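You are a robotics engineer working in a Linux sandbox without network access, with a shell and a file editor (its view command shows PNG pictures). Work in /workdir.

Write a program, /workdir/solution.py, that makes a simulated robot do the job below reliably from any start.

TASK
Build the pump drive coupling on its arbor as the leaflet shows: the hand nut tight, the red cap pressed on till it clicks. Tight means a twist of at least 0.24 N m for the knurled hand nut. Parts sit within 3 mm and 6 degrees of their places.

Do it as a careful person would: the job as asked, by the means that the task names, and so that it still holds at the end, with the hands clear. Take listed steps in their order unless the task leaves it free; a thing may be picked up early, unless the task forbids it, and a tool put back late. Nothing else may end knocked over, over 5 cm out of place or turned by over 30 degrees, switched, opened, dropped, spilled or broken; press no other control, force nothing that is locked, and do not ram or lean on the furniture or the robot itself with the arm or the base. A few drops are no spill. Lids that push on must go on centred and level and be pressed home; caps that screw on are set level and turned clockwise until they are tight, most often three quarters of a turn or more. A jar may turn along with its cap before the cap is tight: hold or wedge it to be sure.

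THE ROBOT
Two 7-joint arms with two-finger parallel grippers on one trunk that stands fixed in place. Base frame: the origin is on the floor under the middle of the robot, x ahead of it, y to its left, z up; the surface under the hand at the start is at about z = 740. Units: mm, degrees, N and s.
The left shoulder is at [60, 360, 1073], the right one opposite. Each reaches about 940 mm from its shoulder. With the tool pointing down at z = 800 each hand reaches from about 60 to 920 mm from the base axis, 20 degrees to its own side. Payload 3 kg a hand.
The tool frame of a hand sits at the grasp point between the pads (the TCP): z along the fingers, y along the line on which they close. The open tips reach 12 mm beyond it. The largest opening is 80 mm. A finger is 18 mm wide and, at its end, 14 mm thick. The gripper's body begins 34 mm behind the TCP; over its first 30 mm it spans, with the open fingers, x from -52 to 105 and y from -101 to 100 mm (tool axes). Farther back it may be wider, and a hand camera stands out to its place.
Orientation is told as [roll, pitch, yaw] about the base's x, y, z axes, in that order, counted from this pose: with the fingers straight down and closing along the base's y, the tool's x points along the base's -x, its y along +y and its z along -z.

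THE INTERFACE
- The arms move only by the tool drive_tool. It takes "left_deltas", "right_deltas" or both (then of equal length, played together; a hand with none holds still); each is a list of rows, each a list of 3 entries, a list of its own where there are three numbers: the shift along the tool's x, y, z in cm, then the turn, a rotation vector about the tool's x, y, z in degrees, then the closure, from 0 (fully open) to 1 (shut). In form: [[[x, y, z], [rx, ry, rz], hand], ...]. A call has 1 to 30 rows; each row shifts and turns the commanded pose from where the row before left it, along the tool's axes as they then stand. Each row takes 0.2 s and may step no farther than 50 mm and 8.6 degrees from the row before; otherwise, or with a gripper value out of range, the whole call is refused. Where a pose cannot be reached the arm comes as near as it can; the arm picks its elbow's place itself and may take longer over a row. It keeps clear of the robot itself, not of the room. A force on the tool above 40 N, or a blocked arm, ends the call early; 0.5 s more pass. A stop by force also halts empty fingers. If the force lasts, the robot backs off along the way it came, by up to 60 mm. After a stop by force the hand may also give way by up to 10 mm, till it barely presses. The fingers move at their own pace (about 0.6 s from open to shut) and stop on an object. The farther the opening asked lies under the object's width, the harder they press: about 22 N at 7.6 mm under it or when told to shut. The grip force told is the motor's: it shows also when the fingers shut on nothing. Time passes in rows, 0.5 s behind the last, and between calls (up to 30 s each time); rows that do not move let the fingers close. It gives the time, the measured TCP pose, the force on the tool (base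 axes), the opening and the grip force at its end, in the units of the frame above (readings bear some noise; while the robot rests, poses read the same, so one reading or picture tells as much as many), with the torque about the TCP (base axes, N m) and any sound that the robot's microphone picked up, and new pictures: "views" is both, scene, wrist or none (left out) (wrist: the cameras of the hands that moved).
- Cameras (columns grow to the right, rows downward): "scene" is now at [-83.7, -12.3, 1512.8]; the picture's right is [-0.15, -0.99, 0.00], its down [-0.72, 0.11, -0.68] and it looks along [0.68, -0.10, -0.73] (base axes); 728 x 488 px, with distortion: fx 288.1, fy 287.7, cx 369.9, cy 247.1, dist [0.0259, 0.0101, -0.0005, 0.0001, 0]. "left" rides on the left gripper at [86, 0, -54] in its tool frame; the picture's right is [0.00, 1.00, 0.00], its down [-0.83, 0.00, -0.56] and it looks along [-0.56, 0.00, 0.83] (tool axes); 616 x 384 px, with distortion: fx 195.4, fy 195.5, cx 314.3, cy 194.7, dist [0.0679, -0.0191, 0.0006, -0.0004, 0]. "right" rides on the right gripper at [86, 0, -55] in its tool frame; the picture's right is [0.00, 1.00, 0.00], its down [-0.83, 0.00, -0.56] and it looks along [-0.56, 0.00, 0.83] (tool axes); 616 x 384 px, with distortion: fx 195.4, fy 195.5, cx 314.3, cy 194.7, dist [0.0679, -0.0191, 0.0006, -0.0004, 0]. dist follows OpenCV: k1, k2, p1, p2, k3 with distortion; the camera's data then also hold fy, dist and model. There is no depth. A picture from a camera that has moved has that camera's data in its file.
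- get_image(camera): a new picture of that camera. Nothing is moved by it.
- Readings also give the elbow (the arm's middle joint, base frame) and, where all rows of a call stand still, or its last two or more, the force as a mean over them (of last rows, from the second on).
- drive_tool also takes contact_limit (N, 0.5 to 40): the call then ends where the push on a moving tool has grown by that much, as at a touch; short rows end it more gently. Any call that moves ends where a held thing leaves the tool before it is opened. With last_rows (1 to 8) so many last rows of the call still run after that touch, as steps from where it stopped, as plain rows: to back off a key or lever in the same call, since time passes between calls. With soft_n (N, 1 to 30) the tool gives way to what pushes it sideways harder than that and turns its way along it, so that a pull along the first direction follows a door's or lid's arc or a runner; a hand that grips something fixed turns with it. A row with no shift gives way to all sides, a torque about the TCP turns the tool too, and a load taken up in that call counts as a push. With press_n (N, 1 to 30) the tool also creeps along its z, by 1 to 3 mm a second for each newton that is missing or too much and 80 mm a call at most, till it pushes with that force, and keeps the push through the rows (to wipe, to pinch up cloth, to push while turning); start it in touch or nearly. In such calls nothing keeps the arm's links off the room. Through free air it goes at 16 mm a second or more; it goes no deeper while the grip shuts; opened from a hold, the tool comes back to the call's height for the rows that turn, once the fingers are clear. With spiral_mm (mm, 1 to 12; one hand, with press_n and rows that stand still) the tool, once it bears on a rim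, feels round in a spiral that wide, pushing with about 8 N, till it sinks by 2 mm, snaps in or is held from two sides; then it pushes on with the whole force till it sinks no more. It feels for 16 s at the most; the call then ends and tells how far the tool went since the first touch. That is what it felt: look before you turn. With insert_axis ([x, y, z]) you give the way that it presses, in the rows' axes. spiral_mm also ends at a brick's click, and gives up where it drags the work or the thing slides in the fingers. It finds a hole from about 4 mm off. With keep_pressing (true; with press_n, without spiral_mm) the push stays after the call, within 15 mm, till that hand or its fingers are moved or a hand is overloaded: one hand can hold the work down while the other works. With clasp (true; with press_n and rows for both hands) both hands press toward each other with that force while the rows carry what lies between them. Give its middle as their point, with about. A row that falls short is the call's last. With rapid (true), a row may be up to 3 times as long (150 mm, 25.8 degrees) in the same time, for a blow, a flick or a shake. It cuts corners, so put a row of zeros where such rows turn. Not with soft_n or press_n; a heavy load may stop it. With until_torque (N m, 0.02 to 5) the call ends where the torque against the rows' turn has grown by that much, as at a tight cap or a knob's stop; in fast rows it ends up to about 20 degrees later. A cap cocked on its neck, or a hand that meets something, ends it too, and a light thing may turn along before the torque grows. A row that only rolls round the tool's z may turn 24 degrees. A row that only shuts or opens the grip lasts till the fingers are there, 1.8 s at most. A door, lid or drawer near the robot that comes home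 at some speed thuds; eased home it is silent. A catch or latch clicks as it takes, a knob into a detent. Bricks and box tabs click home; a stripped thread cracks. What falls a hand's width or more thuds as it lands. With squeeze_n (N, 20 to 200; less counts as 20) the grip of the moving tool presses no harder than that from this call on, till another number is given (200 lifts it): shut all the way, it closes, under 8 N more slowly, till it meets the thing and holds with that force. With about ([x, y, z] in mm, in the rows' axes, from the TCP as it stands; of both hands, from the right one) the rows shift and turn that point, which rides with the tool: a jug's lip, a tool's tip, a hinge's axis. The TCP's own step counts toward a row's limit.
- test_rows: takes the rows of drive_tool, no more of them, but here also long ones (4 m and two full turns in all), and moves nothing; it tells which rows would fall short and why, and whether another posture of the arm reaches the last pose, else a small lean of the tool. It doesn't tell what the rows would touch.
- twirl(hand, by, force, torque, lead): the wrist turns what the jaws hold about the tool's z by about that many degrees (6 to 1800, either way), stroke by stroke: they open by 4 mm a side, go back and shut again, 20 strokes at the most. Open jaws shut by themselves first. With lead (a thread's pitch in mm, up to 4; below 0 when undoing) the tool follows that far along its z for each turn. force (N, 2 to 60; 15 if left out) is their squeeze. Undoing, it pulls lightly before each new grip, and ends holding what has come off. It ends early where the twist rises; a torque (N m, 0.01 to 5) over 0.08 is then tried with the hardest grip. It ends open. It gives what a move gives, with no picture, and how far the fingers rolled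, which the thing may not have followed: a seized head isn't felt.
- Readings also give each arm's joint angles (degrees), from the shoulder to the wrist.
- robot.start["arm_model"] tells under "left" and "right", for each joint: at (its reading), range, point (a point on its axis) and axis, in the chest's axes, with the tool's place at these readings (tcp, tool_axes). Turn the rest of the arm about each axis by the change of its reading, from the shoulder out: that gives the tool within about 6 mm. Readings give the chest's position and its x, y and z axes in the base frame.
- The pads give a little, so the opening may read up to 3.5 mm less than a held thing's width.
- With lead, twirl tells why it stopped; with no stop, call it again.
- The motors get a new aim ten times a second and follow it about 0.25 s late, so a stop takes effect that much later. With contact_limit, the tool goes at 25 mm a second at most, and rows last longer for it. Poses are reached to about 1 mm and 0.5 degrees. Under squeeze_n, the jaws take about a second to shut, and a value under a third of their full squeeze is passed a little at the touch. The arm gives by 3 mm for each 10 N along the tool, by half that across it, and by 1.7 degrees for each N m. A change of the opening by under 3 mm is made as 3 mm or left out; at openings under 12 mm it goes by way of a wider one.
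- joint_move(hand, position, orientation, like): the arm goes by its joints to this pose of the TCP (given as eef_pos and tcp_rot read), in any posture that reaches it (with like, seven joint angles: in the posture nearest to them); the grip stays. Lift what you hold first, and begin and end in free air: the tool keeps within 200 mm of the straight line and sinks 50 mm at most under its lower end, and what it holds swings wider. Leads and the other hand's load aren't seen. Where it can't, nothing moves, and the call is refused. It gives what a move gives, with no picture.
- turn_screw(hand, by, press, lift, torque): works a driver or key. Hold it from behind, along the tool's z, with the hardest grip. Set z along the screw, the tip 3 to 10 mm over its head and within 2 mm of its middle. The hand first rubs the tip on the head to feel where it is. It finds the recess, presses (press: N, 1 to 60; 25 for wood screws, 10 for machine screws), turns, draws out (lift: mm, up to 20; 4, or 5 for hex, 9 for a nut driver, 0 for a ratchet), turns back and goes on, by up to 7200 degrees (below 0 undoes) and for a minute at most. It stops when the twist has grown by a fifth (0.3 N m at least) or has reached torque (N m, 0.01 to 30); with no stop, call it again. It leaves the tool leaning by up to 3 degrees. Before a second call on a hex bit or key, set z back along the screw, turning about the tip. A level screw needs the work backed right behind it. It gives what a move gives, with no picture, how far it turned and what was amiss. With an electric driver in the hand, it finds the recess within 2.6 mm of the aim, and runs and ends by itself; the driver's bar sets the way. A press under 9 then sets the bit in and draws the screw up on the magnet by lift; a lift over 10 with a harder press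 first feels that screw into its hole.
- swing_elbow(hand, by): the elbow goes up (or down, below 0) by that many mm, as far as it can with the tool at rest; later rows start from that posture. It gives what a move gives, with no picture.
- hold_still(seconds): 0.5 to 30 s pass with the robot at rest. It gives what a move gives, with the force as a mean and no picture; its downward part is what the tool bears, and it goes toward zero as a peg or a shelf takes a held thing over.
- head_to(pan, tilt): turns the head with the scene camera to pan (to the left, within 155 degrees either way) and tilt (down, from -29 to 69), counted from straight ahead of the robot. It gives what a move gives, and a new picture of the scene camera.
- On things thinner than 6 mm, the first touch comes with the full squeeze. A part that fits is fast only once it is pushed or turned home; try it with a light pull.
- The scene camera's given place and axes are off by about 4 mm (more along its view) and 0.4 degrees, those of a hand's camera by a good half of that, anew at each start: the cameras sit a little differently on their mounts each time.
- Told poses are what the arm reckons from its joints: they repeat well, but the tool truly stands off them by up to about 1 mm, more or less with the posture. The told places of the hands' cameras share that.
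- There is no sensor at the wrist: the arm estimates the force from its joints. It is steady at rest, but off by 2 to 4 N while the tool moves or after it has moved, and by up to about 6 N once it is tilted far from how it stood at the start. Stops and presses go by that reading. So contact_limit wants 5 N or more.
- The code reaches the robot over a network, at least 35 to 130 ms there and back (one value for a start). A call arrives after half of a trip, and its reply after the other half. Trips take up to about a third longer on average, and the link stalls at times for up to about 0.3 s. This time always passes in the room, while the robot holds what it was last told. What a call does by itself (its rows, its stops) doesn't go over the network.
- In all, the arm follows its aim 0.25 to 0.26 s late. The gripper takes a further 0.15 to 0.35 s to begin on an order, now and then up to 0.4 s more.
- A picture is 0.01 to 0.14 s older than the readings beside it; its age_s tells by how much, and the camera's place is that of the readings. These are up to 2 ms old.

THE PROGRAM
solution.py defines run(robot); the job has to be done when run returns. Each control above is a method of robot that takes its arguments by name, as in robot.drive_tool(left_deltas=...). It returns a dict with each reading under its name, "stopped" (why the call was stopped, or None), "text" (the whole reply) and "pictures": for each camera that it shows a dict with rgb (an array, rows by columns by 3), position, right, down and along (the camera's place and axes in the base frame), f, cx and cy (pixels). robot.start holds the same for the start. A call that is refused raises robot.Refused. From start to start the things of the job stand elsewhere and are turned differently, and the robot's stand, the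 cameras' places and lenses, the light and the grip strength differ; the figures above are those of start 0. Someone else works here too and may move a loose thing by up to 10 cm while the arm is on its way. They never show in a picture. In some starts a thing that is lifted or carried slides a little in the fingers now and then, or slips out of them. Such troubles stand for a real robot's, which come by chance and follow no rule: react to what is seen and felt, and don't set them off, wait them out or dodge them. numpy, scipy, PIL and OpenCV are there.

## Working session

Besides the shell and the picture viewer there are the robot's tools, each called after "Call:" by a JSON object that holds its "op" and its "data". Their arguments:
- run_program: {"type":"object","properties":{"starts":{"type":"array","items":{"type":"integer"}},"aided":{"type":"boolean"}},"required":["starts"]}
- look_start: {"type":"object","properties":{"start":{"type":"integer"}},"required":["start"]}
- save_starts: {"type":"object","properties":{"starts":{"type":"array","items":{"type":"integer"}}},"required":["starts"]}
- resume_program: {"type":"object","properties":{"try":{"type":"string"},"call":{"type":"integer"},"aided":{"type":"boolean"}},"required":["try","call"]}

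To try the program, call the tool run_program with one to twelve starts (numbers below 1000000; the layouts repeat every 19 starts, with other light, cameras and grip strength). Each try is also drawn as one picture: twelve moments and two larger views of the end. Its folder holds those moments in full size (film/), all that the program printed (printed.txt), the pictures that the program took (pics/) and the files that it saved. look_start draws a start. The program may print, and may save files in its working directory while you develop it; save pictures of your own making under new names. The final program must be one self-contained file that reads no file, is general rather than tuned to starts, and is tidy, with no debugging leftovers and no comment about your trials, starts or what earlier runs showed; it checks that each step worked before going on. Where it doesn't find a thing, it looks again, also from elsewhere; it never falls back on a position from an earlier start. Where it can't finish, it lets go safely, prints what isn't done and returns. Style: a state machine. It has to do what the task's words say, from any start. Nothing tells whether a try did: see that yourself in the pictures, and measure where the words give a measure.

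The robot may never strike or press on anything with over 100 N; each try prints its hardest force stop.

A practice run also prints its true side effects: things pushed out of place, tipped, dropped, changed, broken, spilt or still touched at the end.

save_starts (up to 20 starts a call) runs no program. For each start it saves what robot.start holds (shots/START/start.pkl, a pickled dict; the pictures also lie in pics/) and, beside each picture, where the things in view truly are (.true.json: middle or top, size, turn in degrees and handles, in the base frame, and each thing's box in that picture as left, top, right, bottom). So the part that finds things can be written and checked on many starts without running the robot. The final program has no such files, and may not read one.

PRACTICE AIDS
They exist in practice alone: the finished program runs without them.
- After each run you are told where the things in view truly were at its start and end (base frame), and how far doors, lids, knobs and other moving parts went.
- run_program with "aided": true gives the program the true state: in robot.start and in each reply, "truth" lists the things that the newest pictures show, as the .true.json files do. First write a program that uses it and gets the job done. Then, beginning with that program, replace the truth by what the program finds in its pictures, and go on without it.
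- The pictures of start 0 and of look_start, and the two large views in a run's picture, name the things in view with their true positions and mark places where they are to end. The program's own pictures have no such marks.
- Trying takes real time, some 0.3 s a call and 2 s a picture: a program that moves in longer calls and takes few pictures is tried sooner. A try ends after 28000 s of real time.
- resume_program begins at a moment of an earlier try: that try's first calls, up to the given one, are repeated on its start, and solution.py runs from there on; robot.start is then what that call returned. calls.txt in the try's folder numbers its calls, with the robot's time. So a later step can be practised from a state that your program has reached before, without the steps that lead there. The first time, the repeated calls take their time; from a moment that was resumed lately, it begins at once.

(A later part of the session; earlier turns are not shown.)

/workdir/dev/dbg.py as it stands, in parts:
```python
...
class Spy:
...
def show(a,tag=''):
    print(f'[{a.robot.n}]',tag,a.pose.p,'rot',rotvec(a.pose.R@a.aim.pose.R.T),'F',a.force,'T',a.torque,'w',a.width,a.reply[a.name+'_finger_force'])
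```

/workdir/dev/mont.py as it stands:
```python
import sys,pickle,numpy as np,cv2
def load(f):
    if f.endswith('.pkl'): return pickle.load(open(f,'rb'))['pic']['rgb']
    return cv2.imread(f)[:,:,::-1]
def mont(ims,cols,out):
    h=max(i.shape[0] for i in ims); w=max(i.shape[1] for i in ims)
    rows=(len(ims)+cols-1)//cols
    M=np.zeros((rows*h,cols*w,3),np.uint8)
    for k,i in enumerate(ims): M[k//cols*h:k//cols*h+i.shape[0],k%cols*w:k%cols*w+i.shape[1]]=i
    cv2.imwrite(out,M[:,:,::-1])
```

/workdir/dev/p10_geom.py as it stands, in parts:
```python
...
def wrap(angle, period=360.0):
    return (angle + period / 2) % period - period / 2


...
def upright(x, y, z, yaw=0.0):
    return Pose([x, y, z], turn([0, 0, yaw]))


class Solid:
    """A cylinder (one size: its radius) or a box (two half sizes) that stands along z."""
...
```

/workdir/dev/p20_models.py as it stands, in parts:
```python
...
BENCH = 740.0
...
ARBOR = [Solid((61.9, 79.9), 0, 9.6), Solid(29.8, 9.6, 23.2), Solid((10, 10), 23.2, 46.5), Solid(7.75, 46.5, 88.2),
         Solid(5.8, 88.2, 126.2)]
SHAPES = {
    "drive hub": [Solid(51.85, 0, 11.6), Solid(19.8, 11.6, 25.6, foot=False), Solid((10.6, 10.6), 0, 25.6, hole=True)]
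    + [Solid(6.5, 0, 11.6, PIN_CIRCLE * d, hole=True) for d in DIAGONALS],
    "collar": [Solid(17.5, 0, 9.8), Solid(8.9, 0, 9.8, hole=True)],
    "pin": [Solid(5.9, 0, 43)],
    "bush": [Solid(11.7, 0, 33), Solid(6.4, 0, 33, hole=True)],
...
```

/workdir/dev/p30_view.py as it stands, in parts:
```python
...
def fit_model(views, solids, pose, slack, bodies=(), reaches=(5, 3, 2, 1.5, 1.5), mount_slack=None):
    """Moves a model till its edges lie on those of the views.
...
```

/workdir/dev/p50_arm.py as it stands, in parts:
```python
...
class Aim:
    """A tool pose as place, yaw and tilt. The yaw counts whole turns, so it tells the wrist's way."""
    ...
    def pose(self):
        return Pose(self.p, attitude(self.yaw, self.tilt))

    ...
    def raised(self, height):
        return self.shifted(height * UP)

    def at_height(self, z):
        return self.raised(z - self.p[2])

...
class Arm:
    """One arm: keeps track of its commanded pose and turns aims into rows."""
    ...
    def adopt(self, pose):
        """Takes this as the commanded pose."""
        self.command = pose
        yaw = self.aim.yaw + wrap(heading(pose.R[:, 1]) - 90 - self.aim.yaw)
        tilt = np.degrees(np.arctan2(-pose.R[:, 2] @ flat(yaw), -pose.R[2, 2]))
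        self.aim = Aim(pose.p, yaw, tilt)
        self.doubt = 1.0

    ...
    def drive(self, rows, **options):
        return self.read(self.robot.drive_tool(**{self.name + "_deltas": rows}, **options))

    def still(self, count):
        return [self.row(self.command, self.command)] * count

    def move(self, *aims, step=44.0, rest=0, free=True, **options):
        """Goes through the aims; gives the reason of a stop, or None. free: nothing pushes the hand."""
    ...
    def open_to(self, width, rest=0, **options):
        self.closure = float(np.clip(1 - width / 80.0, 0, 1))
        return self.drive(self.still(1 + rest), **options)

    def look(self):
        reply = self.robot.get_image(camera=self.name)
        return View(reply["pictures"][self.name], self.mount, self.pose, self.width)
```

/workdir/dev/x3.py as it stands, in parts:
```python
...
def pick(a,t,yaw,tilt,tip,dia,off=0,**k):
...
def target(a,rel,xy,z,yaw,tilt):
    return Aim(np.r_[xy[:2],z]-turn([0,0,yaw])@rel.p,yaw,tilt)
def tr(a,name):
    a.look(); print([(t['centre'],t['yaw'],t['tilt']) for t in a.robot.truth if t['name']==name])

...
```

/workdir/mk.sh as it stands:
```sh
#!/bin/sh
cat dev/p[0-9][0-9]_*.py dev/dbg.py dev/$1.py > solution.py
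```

```bash
cd /workdir && cat runs/010_start0/printed.txt | cut -c1-200
```

```text
[ 635.1 -116.   853.3] -89.60000000000001 2.4969907429689074e-17
[3] open [ 634.7 -116.   853.2] rot [-0.2 -0.2  0. ] F [0.4 0.1 0.1] T [ 0.02 -0.13 -0.14] w 52.1 0.0
[4] shut [ 634.9 -115.9  853.2] rot [-0.2 -0.2  0.1] F [ 0.9 -0.4  1.1] T [ 0.05  0.14 -0.16] w 34.2 21.5
5 [ 0.   -0.15 -0.03] [-1.9 -3.6  3.1] 34.2 21.8 0.2 [180.0, -85.0, -4.0]
10 [-0.31 -0.24  0.15] [-3.2 -1.5  1.8] 34.2 22.5 0.2 [179.0, -85.0, -9.0]
15 [-0.26  0.31  0.07] [ 1.6 -0.9 -0.1] 34.2 22.1 0.5 [179.0, -86.0, -14.0]
20 [-0.05  0.01  0.09] [-1.  -2.1  2.8] 34.2 21.6 0.6 [179.0, -86.0, -18.0]
25 [ 0.03 -0.17  0.22] [ 0.9  0.6 -0.5] 34.6 21.7 0.4 [179.0, -86.0, -21.0]
30 [-0.08 -0.05  0.05] [0.5 0.7 0.2] 35.0 21.5 0.4 [179.0, -86.0, -21.0]
35 [ 0.1  -0.06 -0.12] [ 1.3  0.3 -0.9] 35.3 22.0 0.2 [179.0, -87.0, -22.0]
40 [-0.05 -0.05 -0.14] [ 0.   0.9 -0.8] 35.3 21.9 0.1 [179.0, -87.0, -22.0]
45 [-0.03 -0.31 -0.17] [-1.1  0.4 -0.1] 35.0 22.2 0.1 [179.0, -87.0, -22.0]
50 [-0.12 -0.05 -0.25] [ 0.2  0.7 -0.3] 34.2 21.6 -0.2 [179.0, -87.0, -22.0]
55 [-0.23 -0.11  0.01] [ 2.8  0.  -0.1] 34.2 21.8 0.5 [178.0, -87.0, -23.0]
60 [-0.28 -0.2   0.  ] [ 0.6  0.5 -0.1] 35.0 22.2 0.3 [178.0, -87.0, -23.0]
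65 [ 0.03 -0.11  0.02] [ 0.4 -0.8  0.5] 35.3 21.5 0.3 [178.0, -87.0, -23.0]
[31] opened [ 635.2 -115.7  853. ] rot [ 0.04 -0.09 -0.2 ] F [ 0.1 -0.1  0.1] T [-0.02 -0.15 -0.23] w 52.1 0.0
[([635.0, -115.0, 844.0], -23.0, 0)]
[34] open [ 635.2 -115.5  852.5] rot [ 0.3 -0.2  0.1] F [0.6 1.6 0.7] T [-0.17 -0.09 -0.11] w 52.1 0.1
[35] shut [ 635.  -115.6  852.5] rot [ 0.3 -0.2  0.2] F [1.5 2.3 0.5] T [-0.21 -0.15 -0.19] w 35.0 21.8
5 [0.1  0.   0.05] [-0.8  0.6 -1. ] 35.3 22.7 0.3 [178.0, -87.0, -23.0]
10 [-0.24 -0.25 -0.03] [-0.7  1.   1. ] 35.3 22.6 0.2 [178.0, -87.0, -24.0]
15 [ 0.06 -0.37 -0.06] [ 0.4  0.4 -0.3] 35.0 22.0 0.2 [178.0, -88.0, -24.0]
20 [-0.2  -0.19 -0.26] [-4.3  0.7  0.2] 34.6 21.6 -0.1 [178.0, -87.0, -24.0]
25 [-0.15 -0.19 -0.19] [-0.8 -0.2  0.1] 34.2 20.3 0.4 [178.0, -88.0, -24.0]
30 [0.03 0.   0.1 ] [ 1.8 -0.1 -0.3] 34.6 21.8 0.5 [178.0, -88.0, -24.0]
35 [-0.4  -0.33 -0.01] [-0.9  2.1 -0.2] 35.0 22.3 0.4 [178.0, -88.0, -24.0]
40 [-0.12 -0.12 -0.07] [-0.5  1.1 -0.5] 35.3 22.1 0.3 [178.0, -88.0, -24.0]
45 [-0.23 -0.04 -0.1 ] [ 1.4  1.3 -1.2] 35.0 21.7 0.1 [178.0, -88.0, -25.0]
50 [-0.06 -0.29 -0.15] [-1.3  0.4  0.7] 34.6 21.9 -0.1 [178.0, -88.0, -24.0]
55 [-0.12 -0.14  0.05] [-0.5  0.9 -1.7] 34.2 20.5 0.2 [178.0, -88.0, -25.0]
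60 [ 0.28 -0.28  0.09] [-0.7 -1.4  0. ] 34.6 21.6 0.3 [177.0, -88.0, -25.0]
65 [ 0.07  0.02 -0.08] [ 2.2 -0.7 -0.9] 35.0 22.5 0.2 [177.0, -88.0, -25.0]
[62] opened [ 635.  -115.9  853.5] rot [ 0.13 -0.05  0.2 ] F [ 1.7 -0.2 -1.1] T [-0.07 -0.07 -0.28] w 52.1 0.0
[([635.0, -115.0, 844.0], -25.0, 0)]
```

```bash
cd /workdir && tail -2 runs/010_start0/calls.txt; cat > dev/x3b.py <<'E'
def run(robot):
    robot=Spy(robot)
    r=robot.hold_still(seconds=0.5); robot.start=r
    L,R=Arm(robot,'left'),Arm(robot,'right')
    R.closure=1-52/80; R.aim.yaw=90+wrap(R.aim.yaw-90)
    R.move(R.aim.at_height(930),Aim([420,-400,1000],0))
    a=L; vs=[]; ax,ay=635,-115
    robot.tag='cal'
    a.move(Aim([ax,ay,950],0))
    for yaw in (0,-90,-180):
        a.move(Aim([ax,ay,915],yaw,0),rest=2); vs.append(a.look())
    hub=(SHAPES['pump hub'],upright(ax,ay,800,177))
    f=fit_model(vs,ARBOR,upright(ax,ay,BENCH),[10,10,.7,0,0,3],bodies=[hub,([Solid(52,24,60),Solid(18,90,112)],upright(ax,ay,BENCH))],reaches=(7,5,3,2,1.5,1.5),mount_slack=[3,3,3,.3,.3,.3])
    a.mount=f.mount; F=f.pose; print('cal',f.pose.p,f.pose.yaw,f.support,f.mount)
    a.move(Aim([ax,ay,950],0))
    C=dict(name='thread guard cap',centre=[785,229,747],foot_top_z=[740,754],yaw=8)
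    rel=pick(a,C,-90,0,4,17)
    g=target(a,rel,F.p,BENCH+135,-90,0)
    a.move(a.aim.at_height(g.p[2]+20),g.raised(20),g,rest=2); a.look()
    a.move(g.raised(-24),step=1.5,contact_limit=6); show(a,'down1'); print('z',a.pose.p[2]+rel.p[2]-BENCH); tr(a,'thread guard cap')
    for n in (6,10,15,20,25,30):
        r=a.drive(a.still(8),press_n=n); a.adopt(a.pose); show(a,f'press{n}'); print('z',a.pose.p[2]+rel.p[2]-BENCH,{k:v for k,v in r.items() if not k.startswith(('left','right','pict','truth','text','chest','head'))}); tr(a,'thread guard cap')
        if 'click' in r['text']: break
    a.open_to(40); a.move(g,rest=2); tr(a,'thread guard cap')
E
cat dev/xlib.py dev/x3b.py > dev/x3.py; ./mk.sh x3
```

```text
308 633.0 s drive_tool
309 633.0 s get_image
```

Call:
{"op": "resume_program", "data": {"try": "010_start0", "call": 309, "aided": true}}

```text
start 0: the program ran to its end; ended at 693 s after 37 calls; force stops 0; side effects: none; picture: runs/011_start0/film.png
truly, at the start (base frame, mm): drive pin middle [761.0, -117.0, 762.0], turned -132.0 degrees; coupling bush middle [554.0, -218.0, 757.0], turned 105.0 degrees; drive pin middle [662.0, 15.0, 762.0], turned -90.0 degrees; coupling bush middle [749.0, -57.0, 757.0], turned 65.0 degrees; drive pin middle [627.0, 174.0, 762.0], turned -58.0 degrees; coupling bush middle [827.0, -422.0, 757.0], turned -90.0 degrees; drive pin middle [464.0, -88.0, 762.0], turned -160.0 degrees; coupling bush middle [486.0, -396.0, 757.0], turned -148.0 degrees; square-bore drive hub middle [557.0, 62.0, 753.0], turned 66.0 degrees; spacer collar middle [639.0, 235.0, 745.0], turned 168.0 degrees; pump-side hub middle [682.0, -439.0, 756.0], turned -179.0 degrees; thrust washer middle [642.0, -346.0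, 754.0], turned -85.0 degrees; knurled hand nut middle [661.0, -275.0, 748.0], turned 8.0 degrees; thread guard cap middle [785.0, 229.0, 747.0], turned -105.0 degrees; washer stand middle [642.0, -346.0, 746.0], turned -85.0 degrees; pin rack middle [725.0, 140.0, 750.0], turned -90.0 degrees
truly, at the end (base frame, mm): drive pin middle [661.0, -142.0, 788.0], turned -147.0 degrees; coupling bush middle [662.0, -90.0, 793.0], turned 126.0 degrees; drive pin middle [662.0, -89.0, 788.0], turned -59.0 degrees; coupling bush middle [610.0, -88.0, 793.0], turned 172.0 degrees; drive pin middle [609.0, -88.0, 788.0], turned 99.0 degrees; coupling bush middle [608.0, -141.0, 793.0], turned -56.0 degrees; drive pin middle [608.0, -141.0, 788.0], turned 78.0 degrees; coupling bush middle [661.0, -142.0, 793.0], turned -174.0 degrees; square-bore drive hub middle [635.0, -115.0, 777.0], turned 89.0 degrees; pump-side hub middle [635.0, -115.0, 816.0], turned 177.0 degrees; thrust washer middle [634.0, -115.0, 834.0], turned -88.0 degrees; knurled hand nut middle [635.0, -115.0, 844.0], turned -25.0 degrees; thread guard cap middle [635.0, -115.0, 863.0], turned -108.0 degrees; coupling leaflet middle [896.0, -141.0, 873.0], turned -89.0 degrees; washer stand middle [642.0, -346.0, 746.0], turned -85.0 degrees; pin rack middle [725.0, 140.0, 750.0], turned -90.0 degrees
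cal [ 636.46 -113.6   739.97] 0.15595434739138123 0.8714423179626465 [ 3.89  0.96 -0.06 -0.1   0.13  0.02]
cap [ 1.12  1.48 -0.01] 8.0 0.8708435297012329
[17] lift [785.7 230.8 775.7] rot [-0.1 -0.  -0. ] F [ 1.  -1.1 -1.2] T [-0.04  0.02 -0.08] w 15.6 21.7
inhand [0.87 0.63 0.33] [ 0.1 -0.3  0. ] 0.9128400087356567
   [21] stopped in row 16 (left hand): F changed by as much as was asked; ..
[21] down1 [ 636.1 -113.7  873.2] rot [-0.1 -0.  -0. ] F [-1.2  0.2  1. ] T [-0.03  0.    0.04] w 15.6 22.6
z 117.20000000000005
[([635.0, -115.0, 864.0], -106.0, 0)]
[23] press6 [ 636.1 -113.9  873.1] rot [ 0.  -0.1  0. ] F [-2.3  1.1  5.8] T [-0.01  0.02  0.05] w 15.6 21.9
z 117.10000000000002 {'stopped': None, 'time_s': 677.6, 'stops so far': '1, the hardest at 40 N'}
[([635.0, -115.0, 864.0], -106.0, 0)]
   [25] heard: snap
[25] press10 [ 635.8 -113.7  872. ] rot [ 0.  0. -0.] F [-7.5  5.  10.4] T [-0.1  -0.05 -0.01] w 15.6 22.1
z 116.0 {'stopped': None, 'time_s': 679.9, 'heard': 'snap', 'stops so far': '1, the hardest at 40 N'}
[([635.0, -115.0, 863.0], -106.0, 0)]
[27] press15 [ 635.8 -113.9  871.8] rot [-0.  0. -0.] F [-8.6  4.2 15.1] T [-0.1  -0.03  0.01] w 15.6 22.7
z 115.79999999999995 {'stopped': None, 'time_s': 682.2, 'stops so far': '1, the hardest at 40 N'}
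[([635.0, -115.0, 863.0], -107.0, 0)]
[29] press20 [ 635.8 -114.2  869.3] rot [ 0.  -0.1  0. ] F [-9.5  4.  19.9] T [0.2  0.04 0.  ] w 16.0 21.8
z 113.29999999999995 {'stopped': None, 'time_s': 684.5, 'stops so far': '1, the hardest at 40 N'}
[([635.0, -115.0, 863.0], -107.0, 0)]
[31] press25 [ 635.7 -115.2  864.5] rot [ 0.  -0.1  0. ] F [-7.8  2.2 25.3] T [0.3  0.22 0.08] w 16.0 22.3
z 108.5 {'stopped': None, 'time_s': 686.8, 'stops so far': '1, the hardest at 40 N'}
[([635.0, -115.0, 863.0], -108.0, 0)]
[33] press30 [ 635.7 -115.3  864.5] rot [ 0.  -0.1  0. ] F [-9.2  3.5 30.6] T [0.35 0.29 0.01] w 16.0 21.9
z 108.5 {'stopped': None, 'time_s': 689.0, 'stops so far': '1, the hardest at 40 N'}
[([635.0, -115.0, 863.0], -108.0, 0)]
[([635.0, -115.0, 863.0], -108.0, 0)]
```

```bash
cd /workdir && cat runs/011_start0/printed.txt | cut -c1-250|head -20;  python3 - <<'E'
import sys,glob; sys.path.insert(0,'dev')
from mont import *
fs=sorted(glob.glob('runs/011_start0/v*.pkl'))[3:]
mont([cv2.resize(load(f)[::-1,::-1][60:210,233:383],None,fx=2,fy=2,interpolation=cv2.INTER_CUBIC) for f in fs],5,'pics/m.png')
E
```

```text
cal [ 636.46 -113.6   739.97] 0.15595434739138123 0.8714423179626465 [ 3.89  0.96 -0.06 -0.1   0.13  0.02]
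cap [ 1.12  1.48 -0.01] 8.0 0.8708435297012329
[17] lift [785.7 230.8 775.7] rot [-0.1 -0.  -0. ] F [ 1.  -1.1 -1.2] T [-0.04  0.02 -0.08] w 15.6 21.7
inhand [0.87 0.63 0.33] [ 0.1 -0.3  0. ] 0.9128400087356567
   [21] stopped in row 16 (left hand): F changed by as much as was asked; ..
[21] down1 [ 636.1 -113.7  873.2] rot [-0.1 -0.  -0. ] F [-1.2  0.2  1. ] T [-0.03  0.    0.04] w 15.6 22.6
z 117.20000000000005
[([635.0, -115.0, 864.0], -106.0, 0)]
[23] press6 [ 636.1 -113.9  873.1] rot [ 0.  -0.1  0. ] F [-2.3  1.1  5.8] T [-0.01  0.02  0.05] w 15.6 21.9
z 117.10000000000002 {'stopped': None, 'time_s': 677.6, 'stops so far': '1, the hardest at 40 N'}
[([635.0, -115.0, 864.0], -106.0, 0)]
   [25] heard: snap
[25] press10 [ 635.8 -113.7  872. ] rot [ 0.  0. -0.] F [-7.5  5.  10.4] T [-0.1  -0.05 -0.01] w 15.6 22.1
z 116.0 {'stopped': None, 'time_s': 679.9, 'heard': 'snap', 'stops so far': '1, the hardest at 40 N'}
[([635.0, -115.0, 863.0], -106.0, 0)]
[27] press15 [ 635.8 -113.9  871.8] rot [-0.  0. -0.] F [-8.6  4.2 15.1] T [-0.1  -0.03  0.01] w 15.6 22.7
z 115.79999999999995 {'stopped': None, 'time_s': 682.2, 'stops so far': '1, the hardest at 40 N'}
[([635.0, -115.0, 863.0], -107.0, 0)]
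[29] press20 [ 635.8 -114.2  869.3] rot [ 0.  -0.1  0. ] F [-9.5  4.  19.9] T [0.2  0.04 0.  ] w 16.0 21.8
z 113.29999999999995 {'stopped': None, 'time_s': 684.5, 'stops so far': '1, the hardest at 40 N'}
```

View /workdir/pics/m.png

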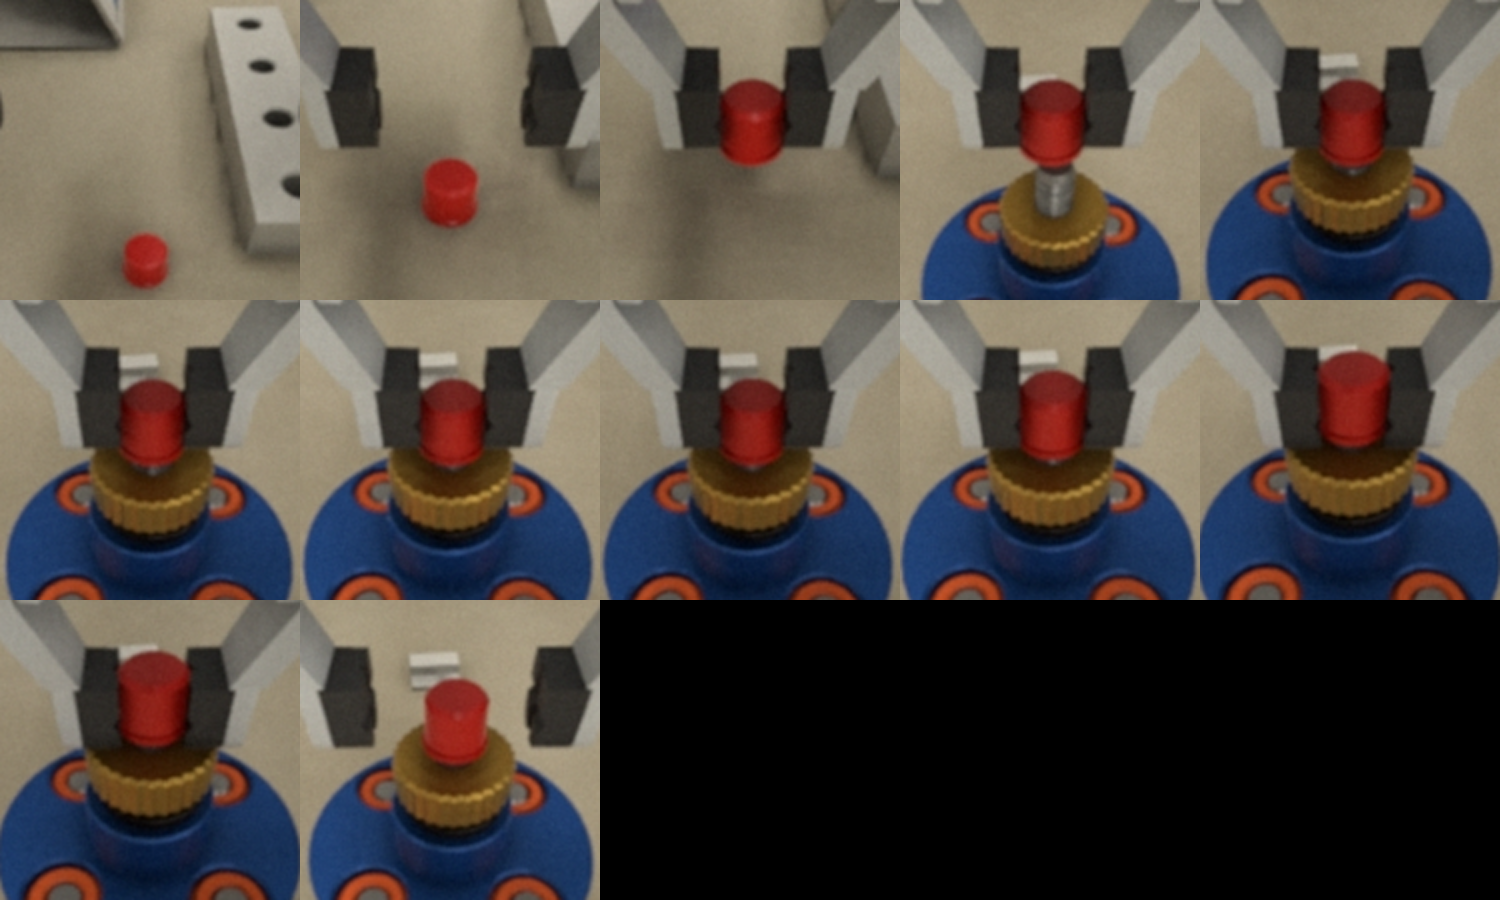

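```bash
cd /workdir && python3 - <<'E'
import sys,glob; sys.path.insert(0,'dev')
from mont import *
mont([cv2.resize(load(f'shots/{s}/pics/000_scene.png')[100:370,130:630],None,fx=.75,fy=.75,interpolation=cv2.INTER_AREA) for s in range(19)],4,'pics/m.png')
mont([load(f'runs/005_start{s}/sv_{h}_{k}.pkl')[::-1,::-1] for s,h,k in [(15,'right',0),(15,'right',3),(12,'left',1),(12,'left',2),(13,'left',0),(4,'right',1)]],2,'pics/m2.png')
E
```

```text
(no output)
```

View /workdir/pics/m.png

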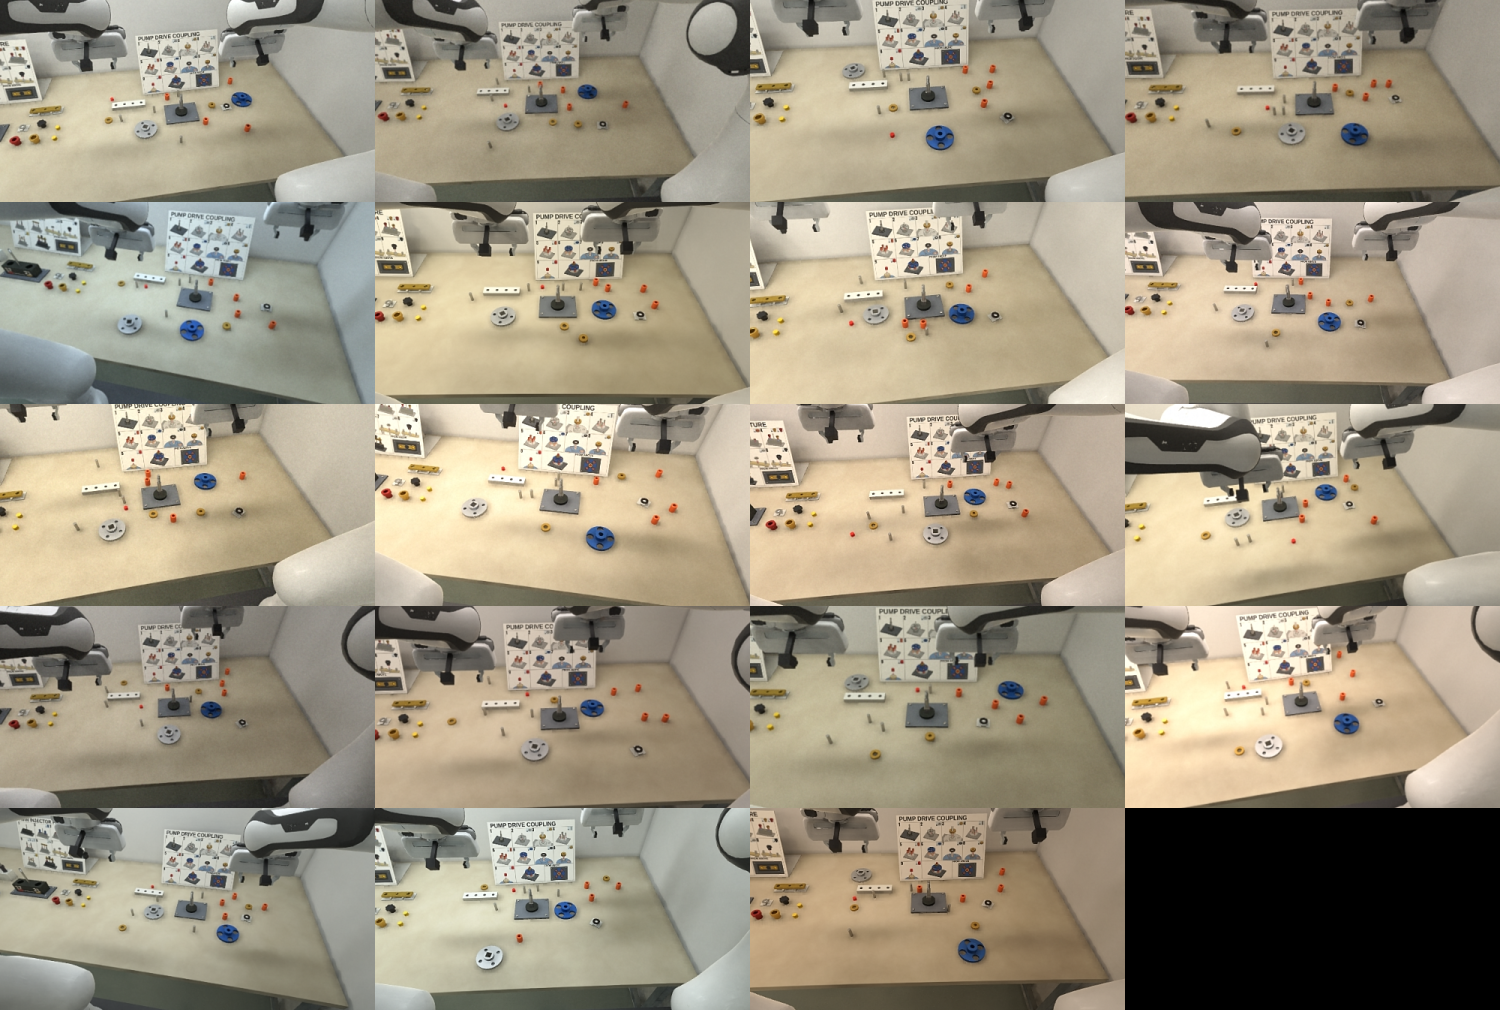

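View /workdir/pics/m2.png

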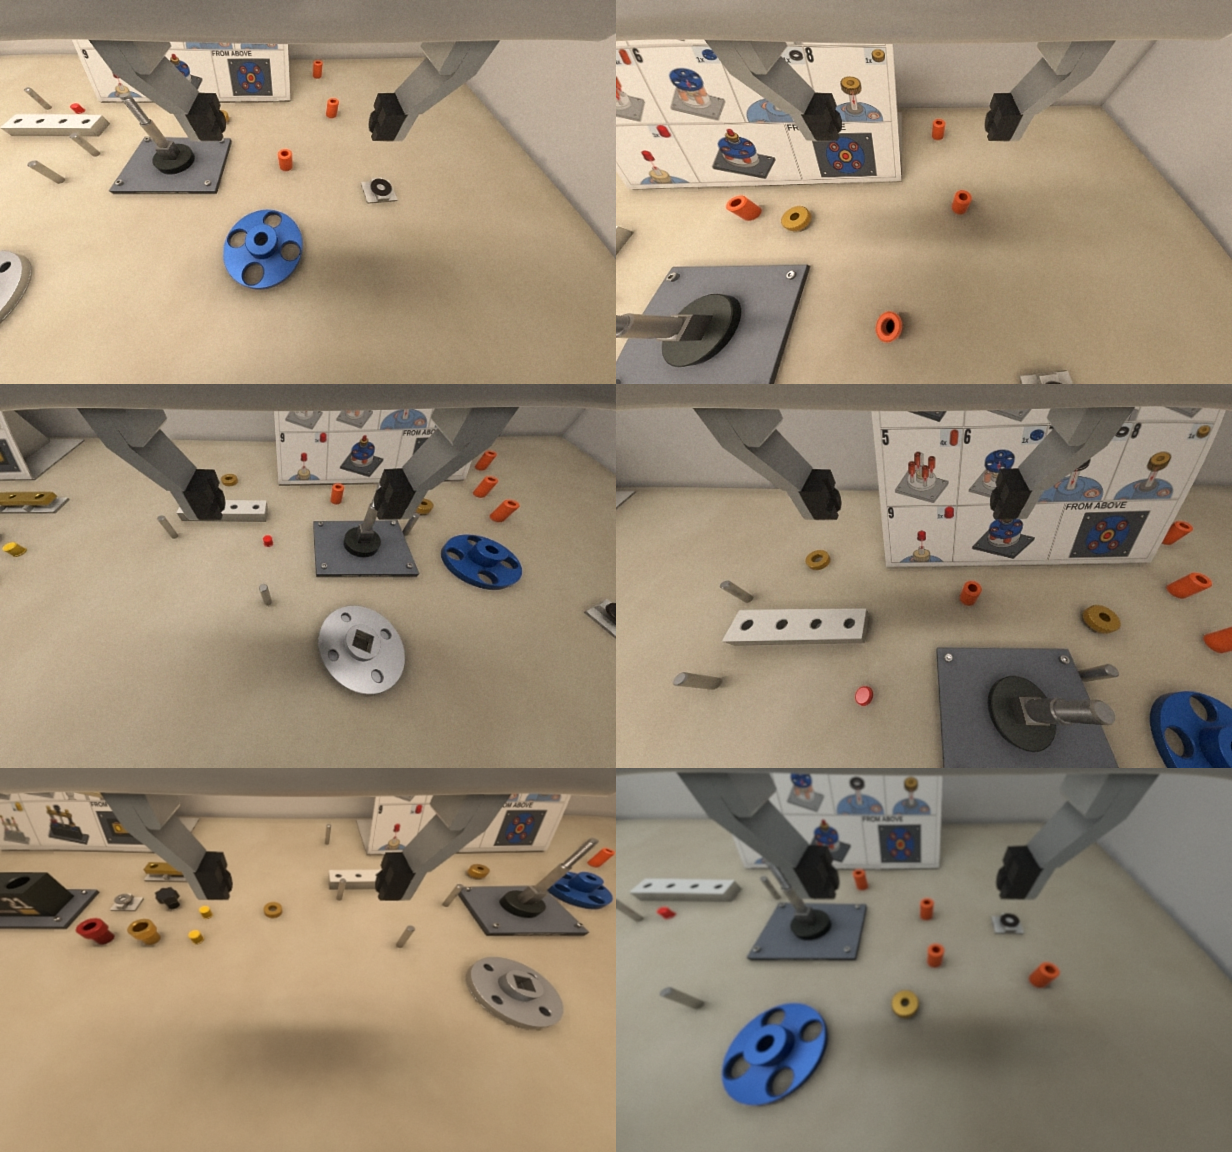

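```bash
cd /workdir && cat > dev/x4.py <<'E'
def run(robot):
    robot=Spy(robot); arms=[Arm(robot,'left'),Arm(robot,'right')]
    for a in arms: a.move(Aim([400,420*a.side,1000],0))
    for a in arms:
        robot.tag='sv'
        for x,y in [(470,330),(710,330),(710,90),(470,90)]:
            a.move(Aim([x,y*a.side,950],0),rest=2); a.look()
        a.move(Aim([400,420*a.side,1000],0))
E
./mk.sh x4; cat summ.py | head -30
```

```text
import json,pickle,numpy as np
for s in range(19):
    T={}
    for c in ['scene','left','right']:
        d=json.load(open(f'shots/{s}/pics/000_{c}.true.json'))
        for t in d['things']:
            T[(t['name'],tuple(t['centre']))]=t
    st=pickle.load(open(f'shots/{s}/start.pkl','rb'))
    print('==',s, st['left_eef_pos'],st['right_eef_pos'],st.get('head pan, tilt'))
    for k in sorted(T):
        t=T[k]; print('   ',t['name'],t['centre'],t['size'],t['yaw'],t['tilt'],t['foot_top_z'], {a:b for a,b in t.items() if a not in ('name','centre','size','yaw','tilt','foot_top_z','box')} or '')
```

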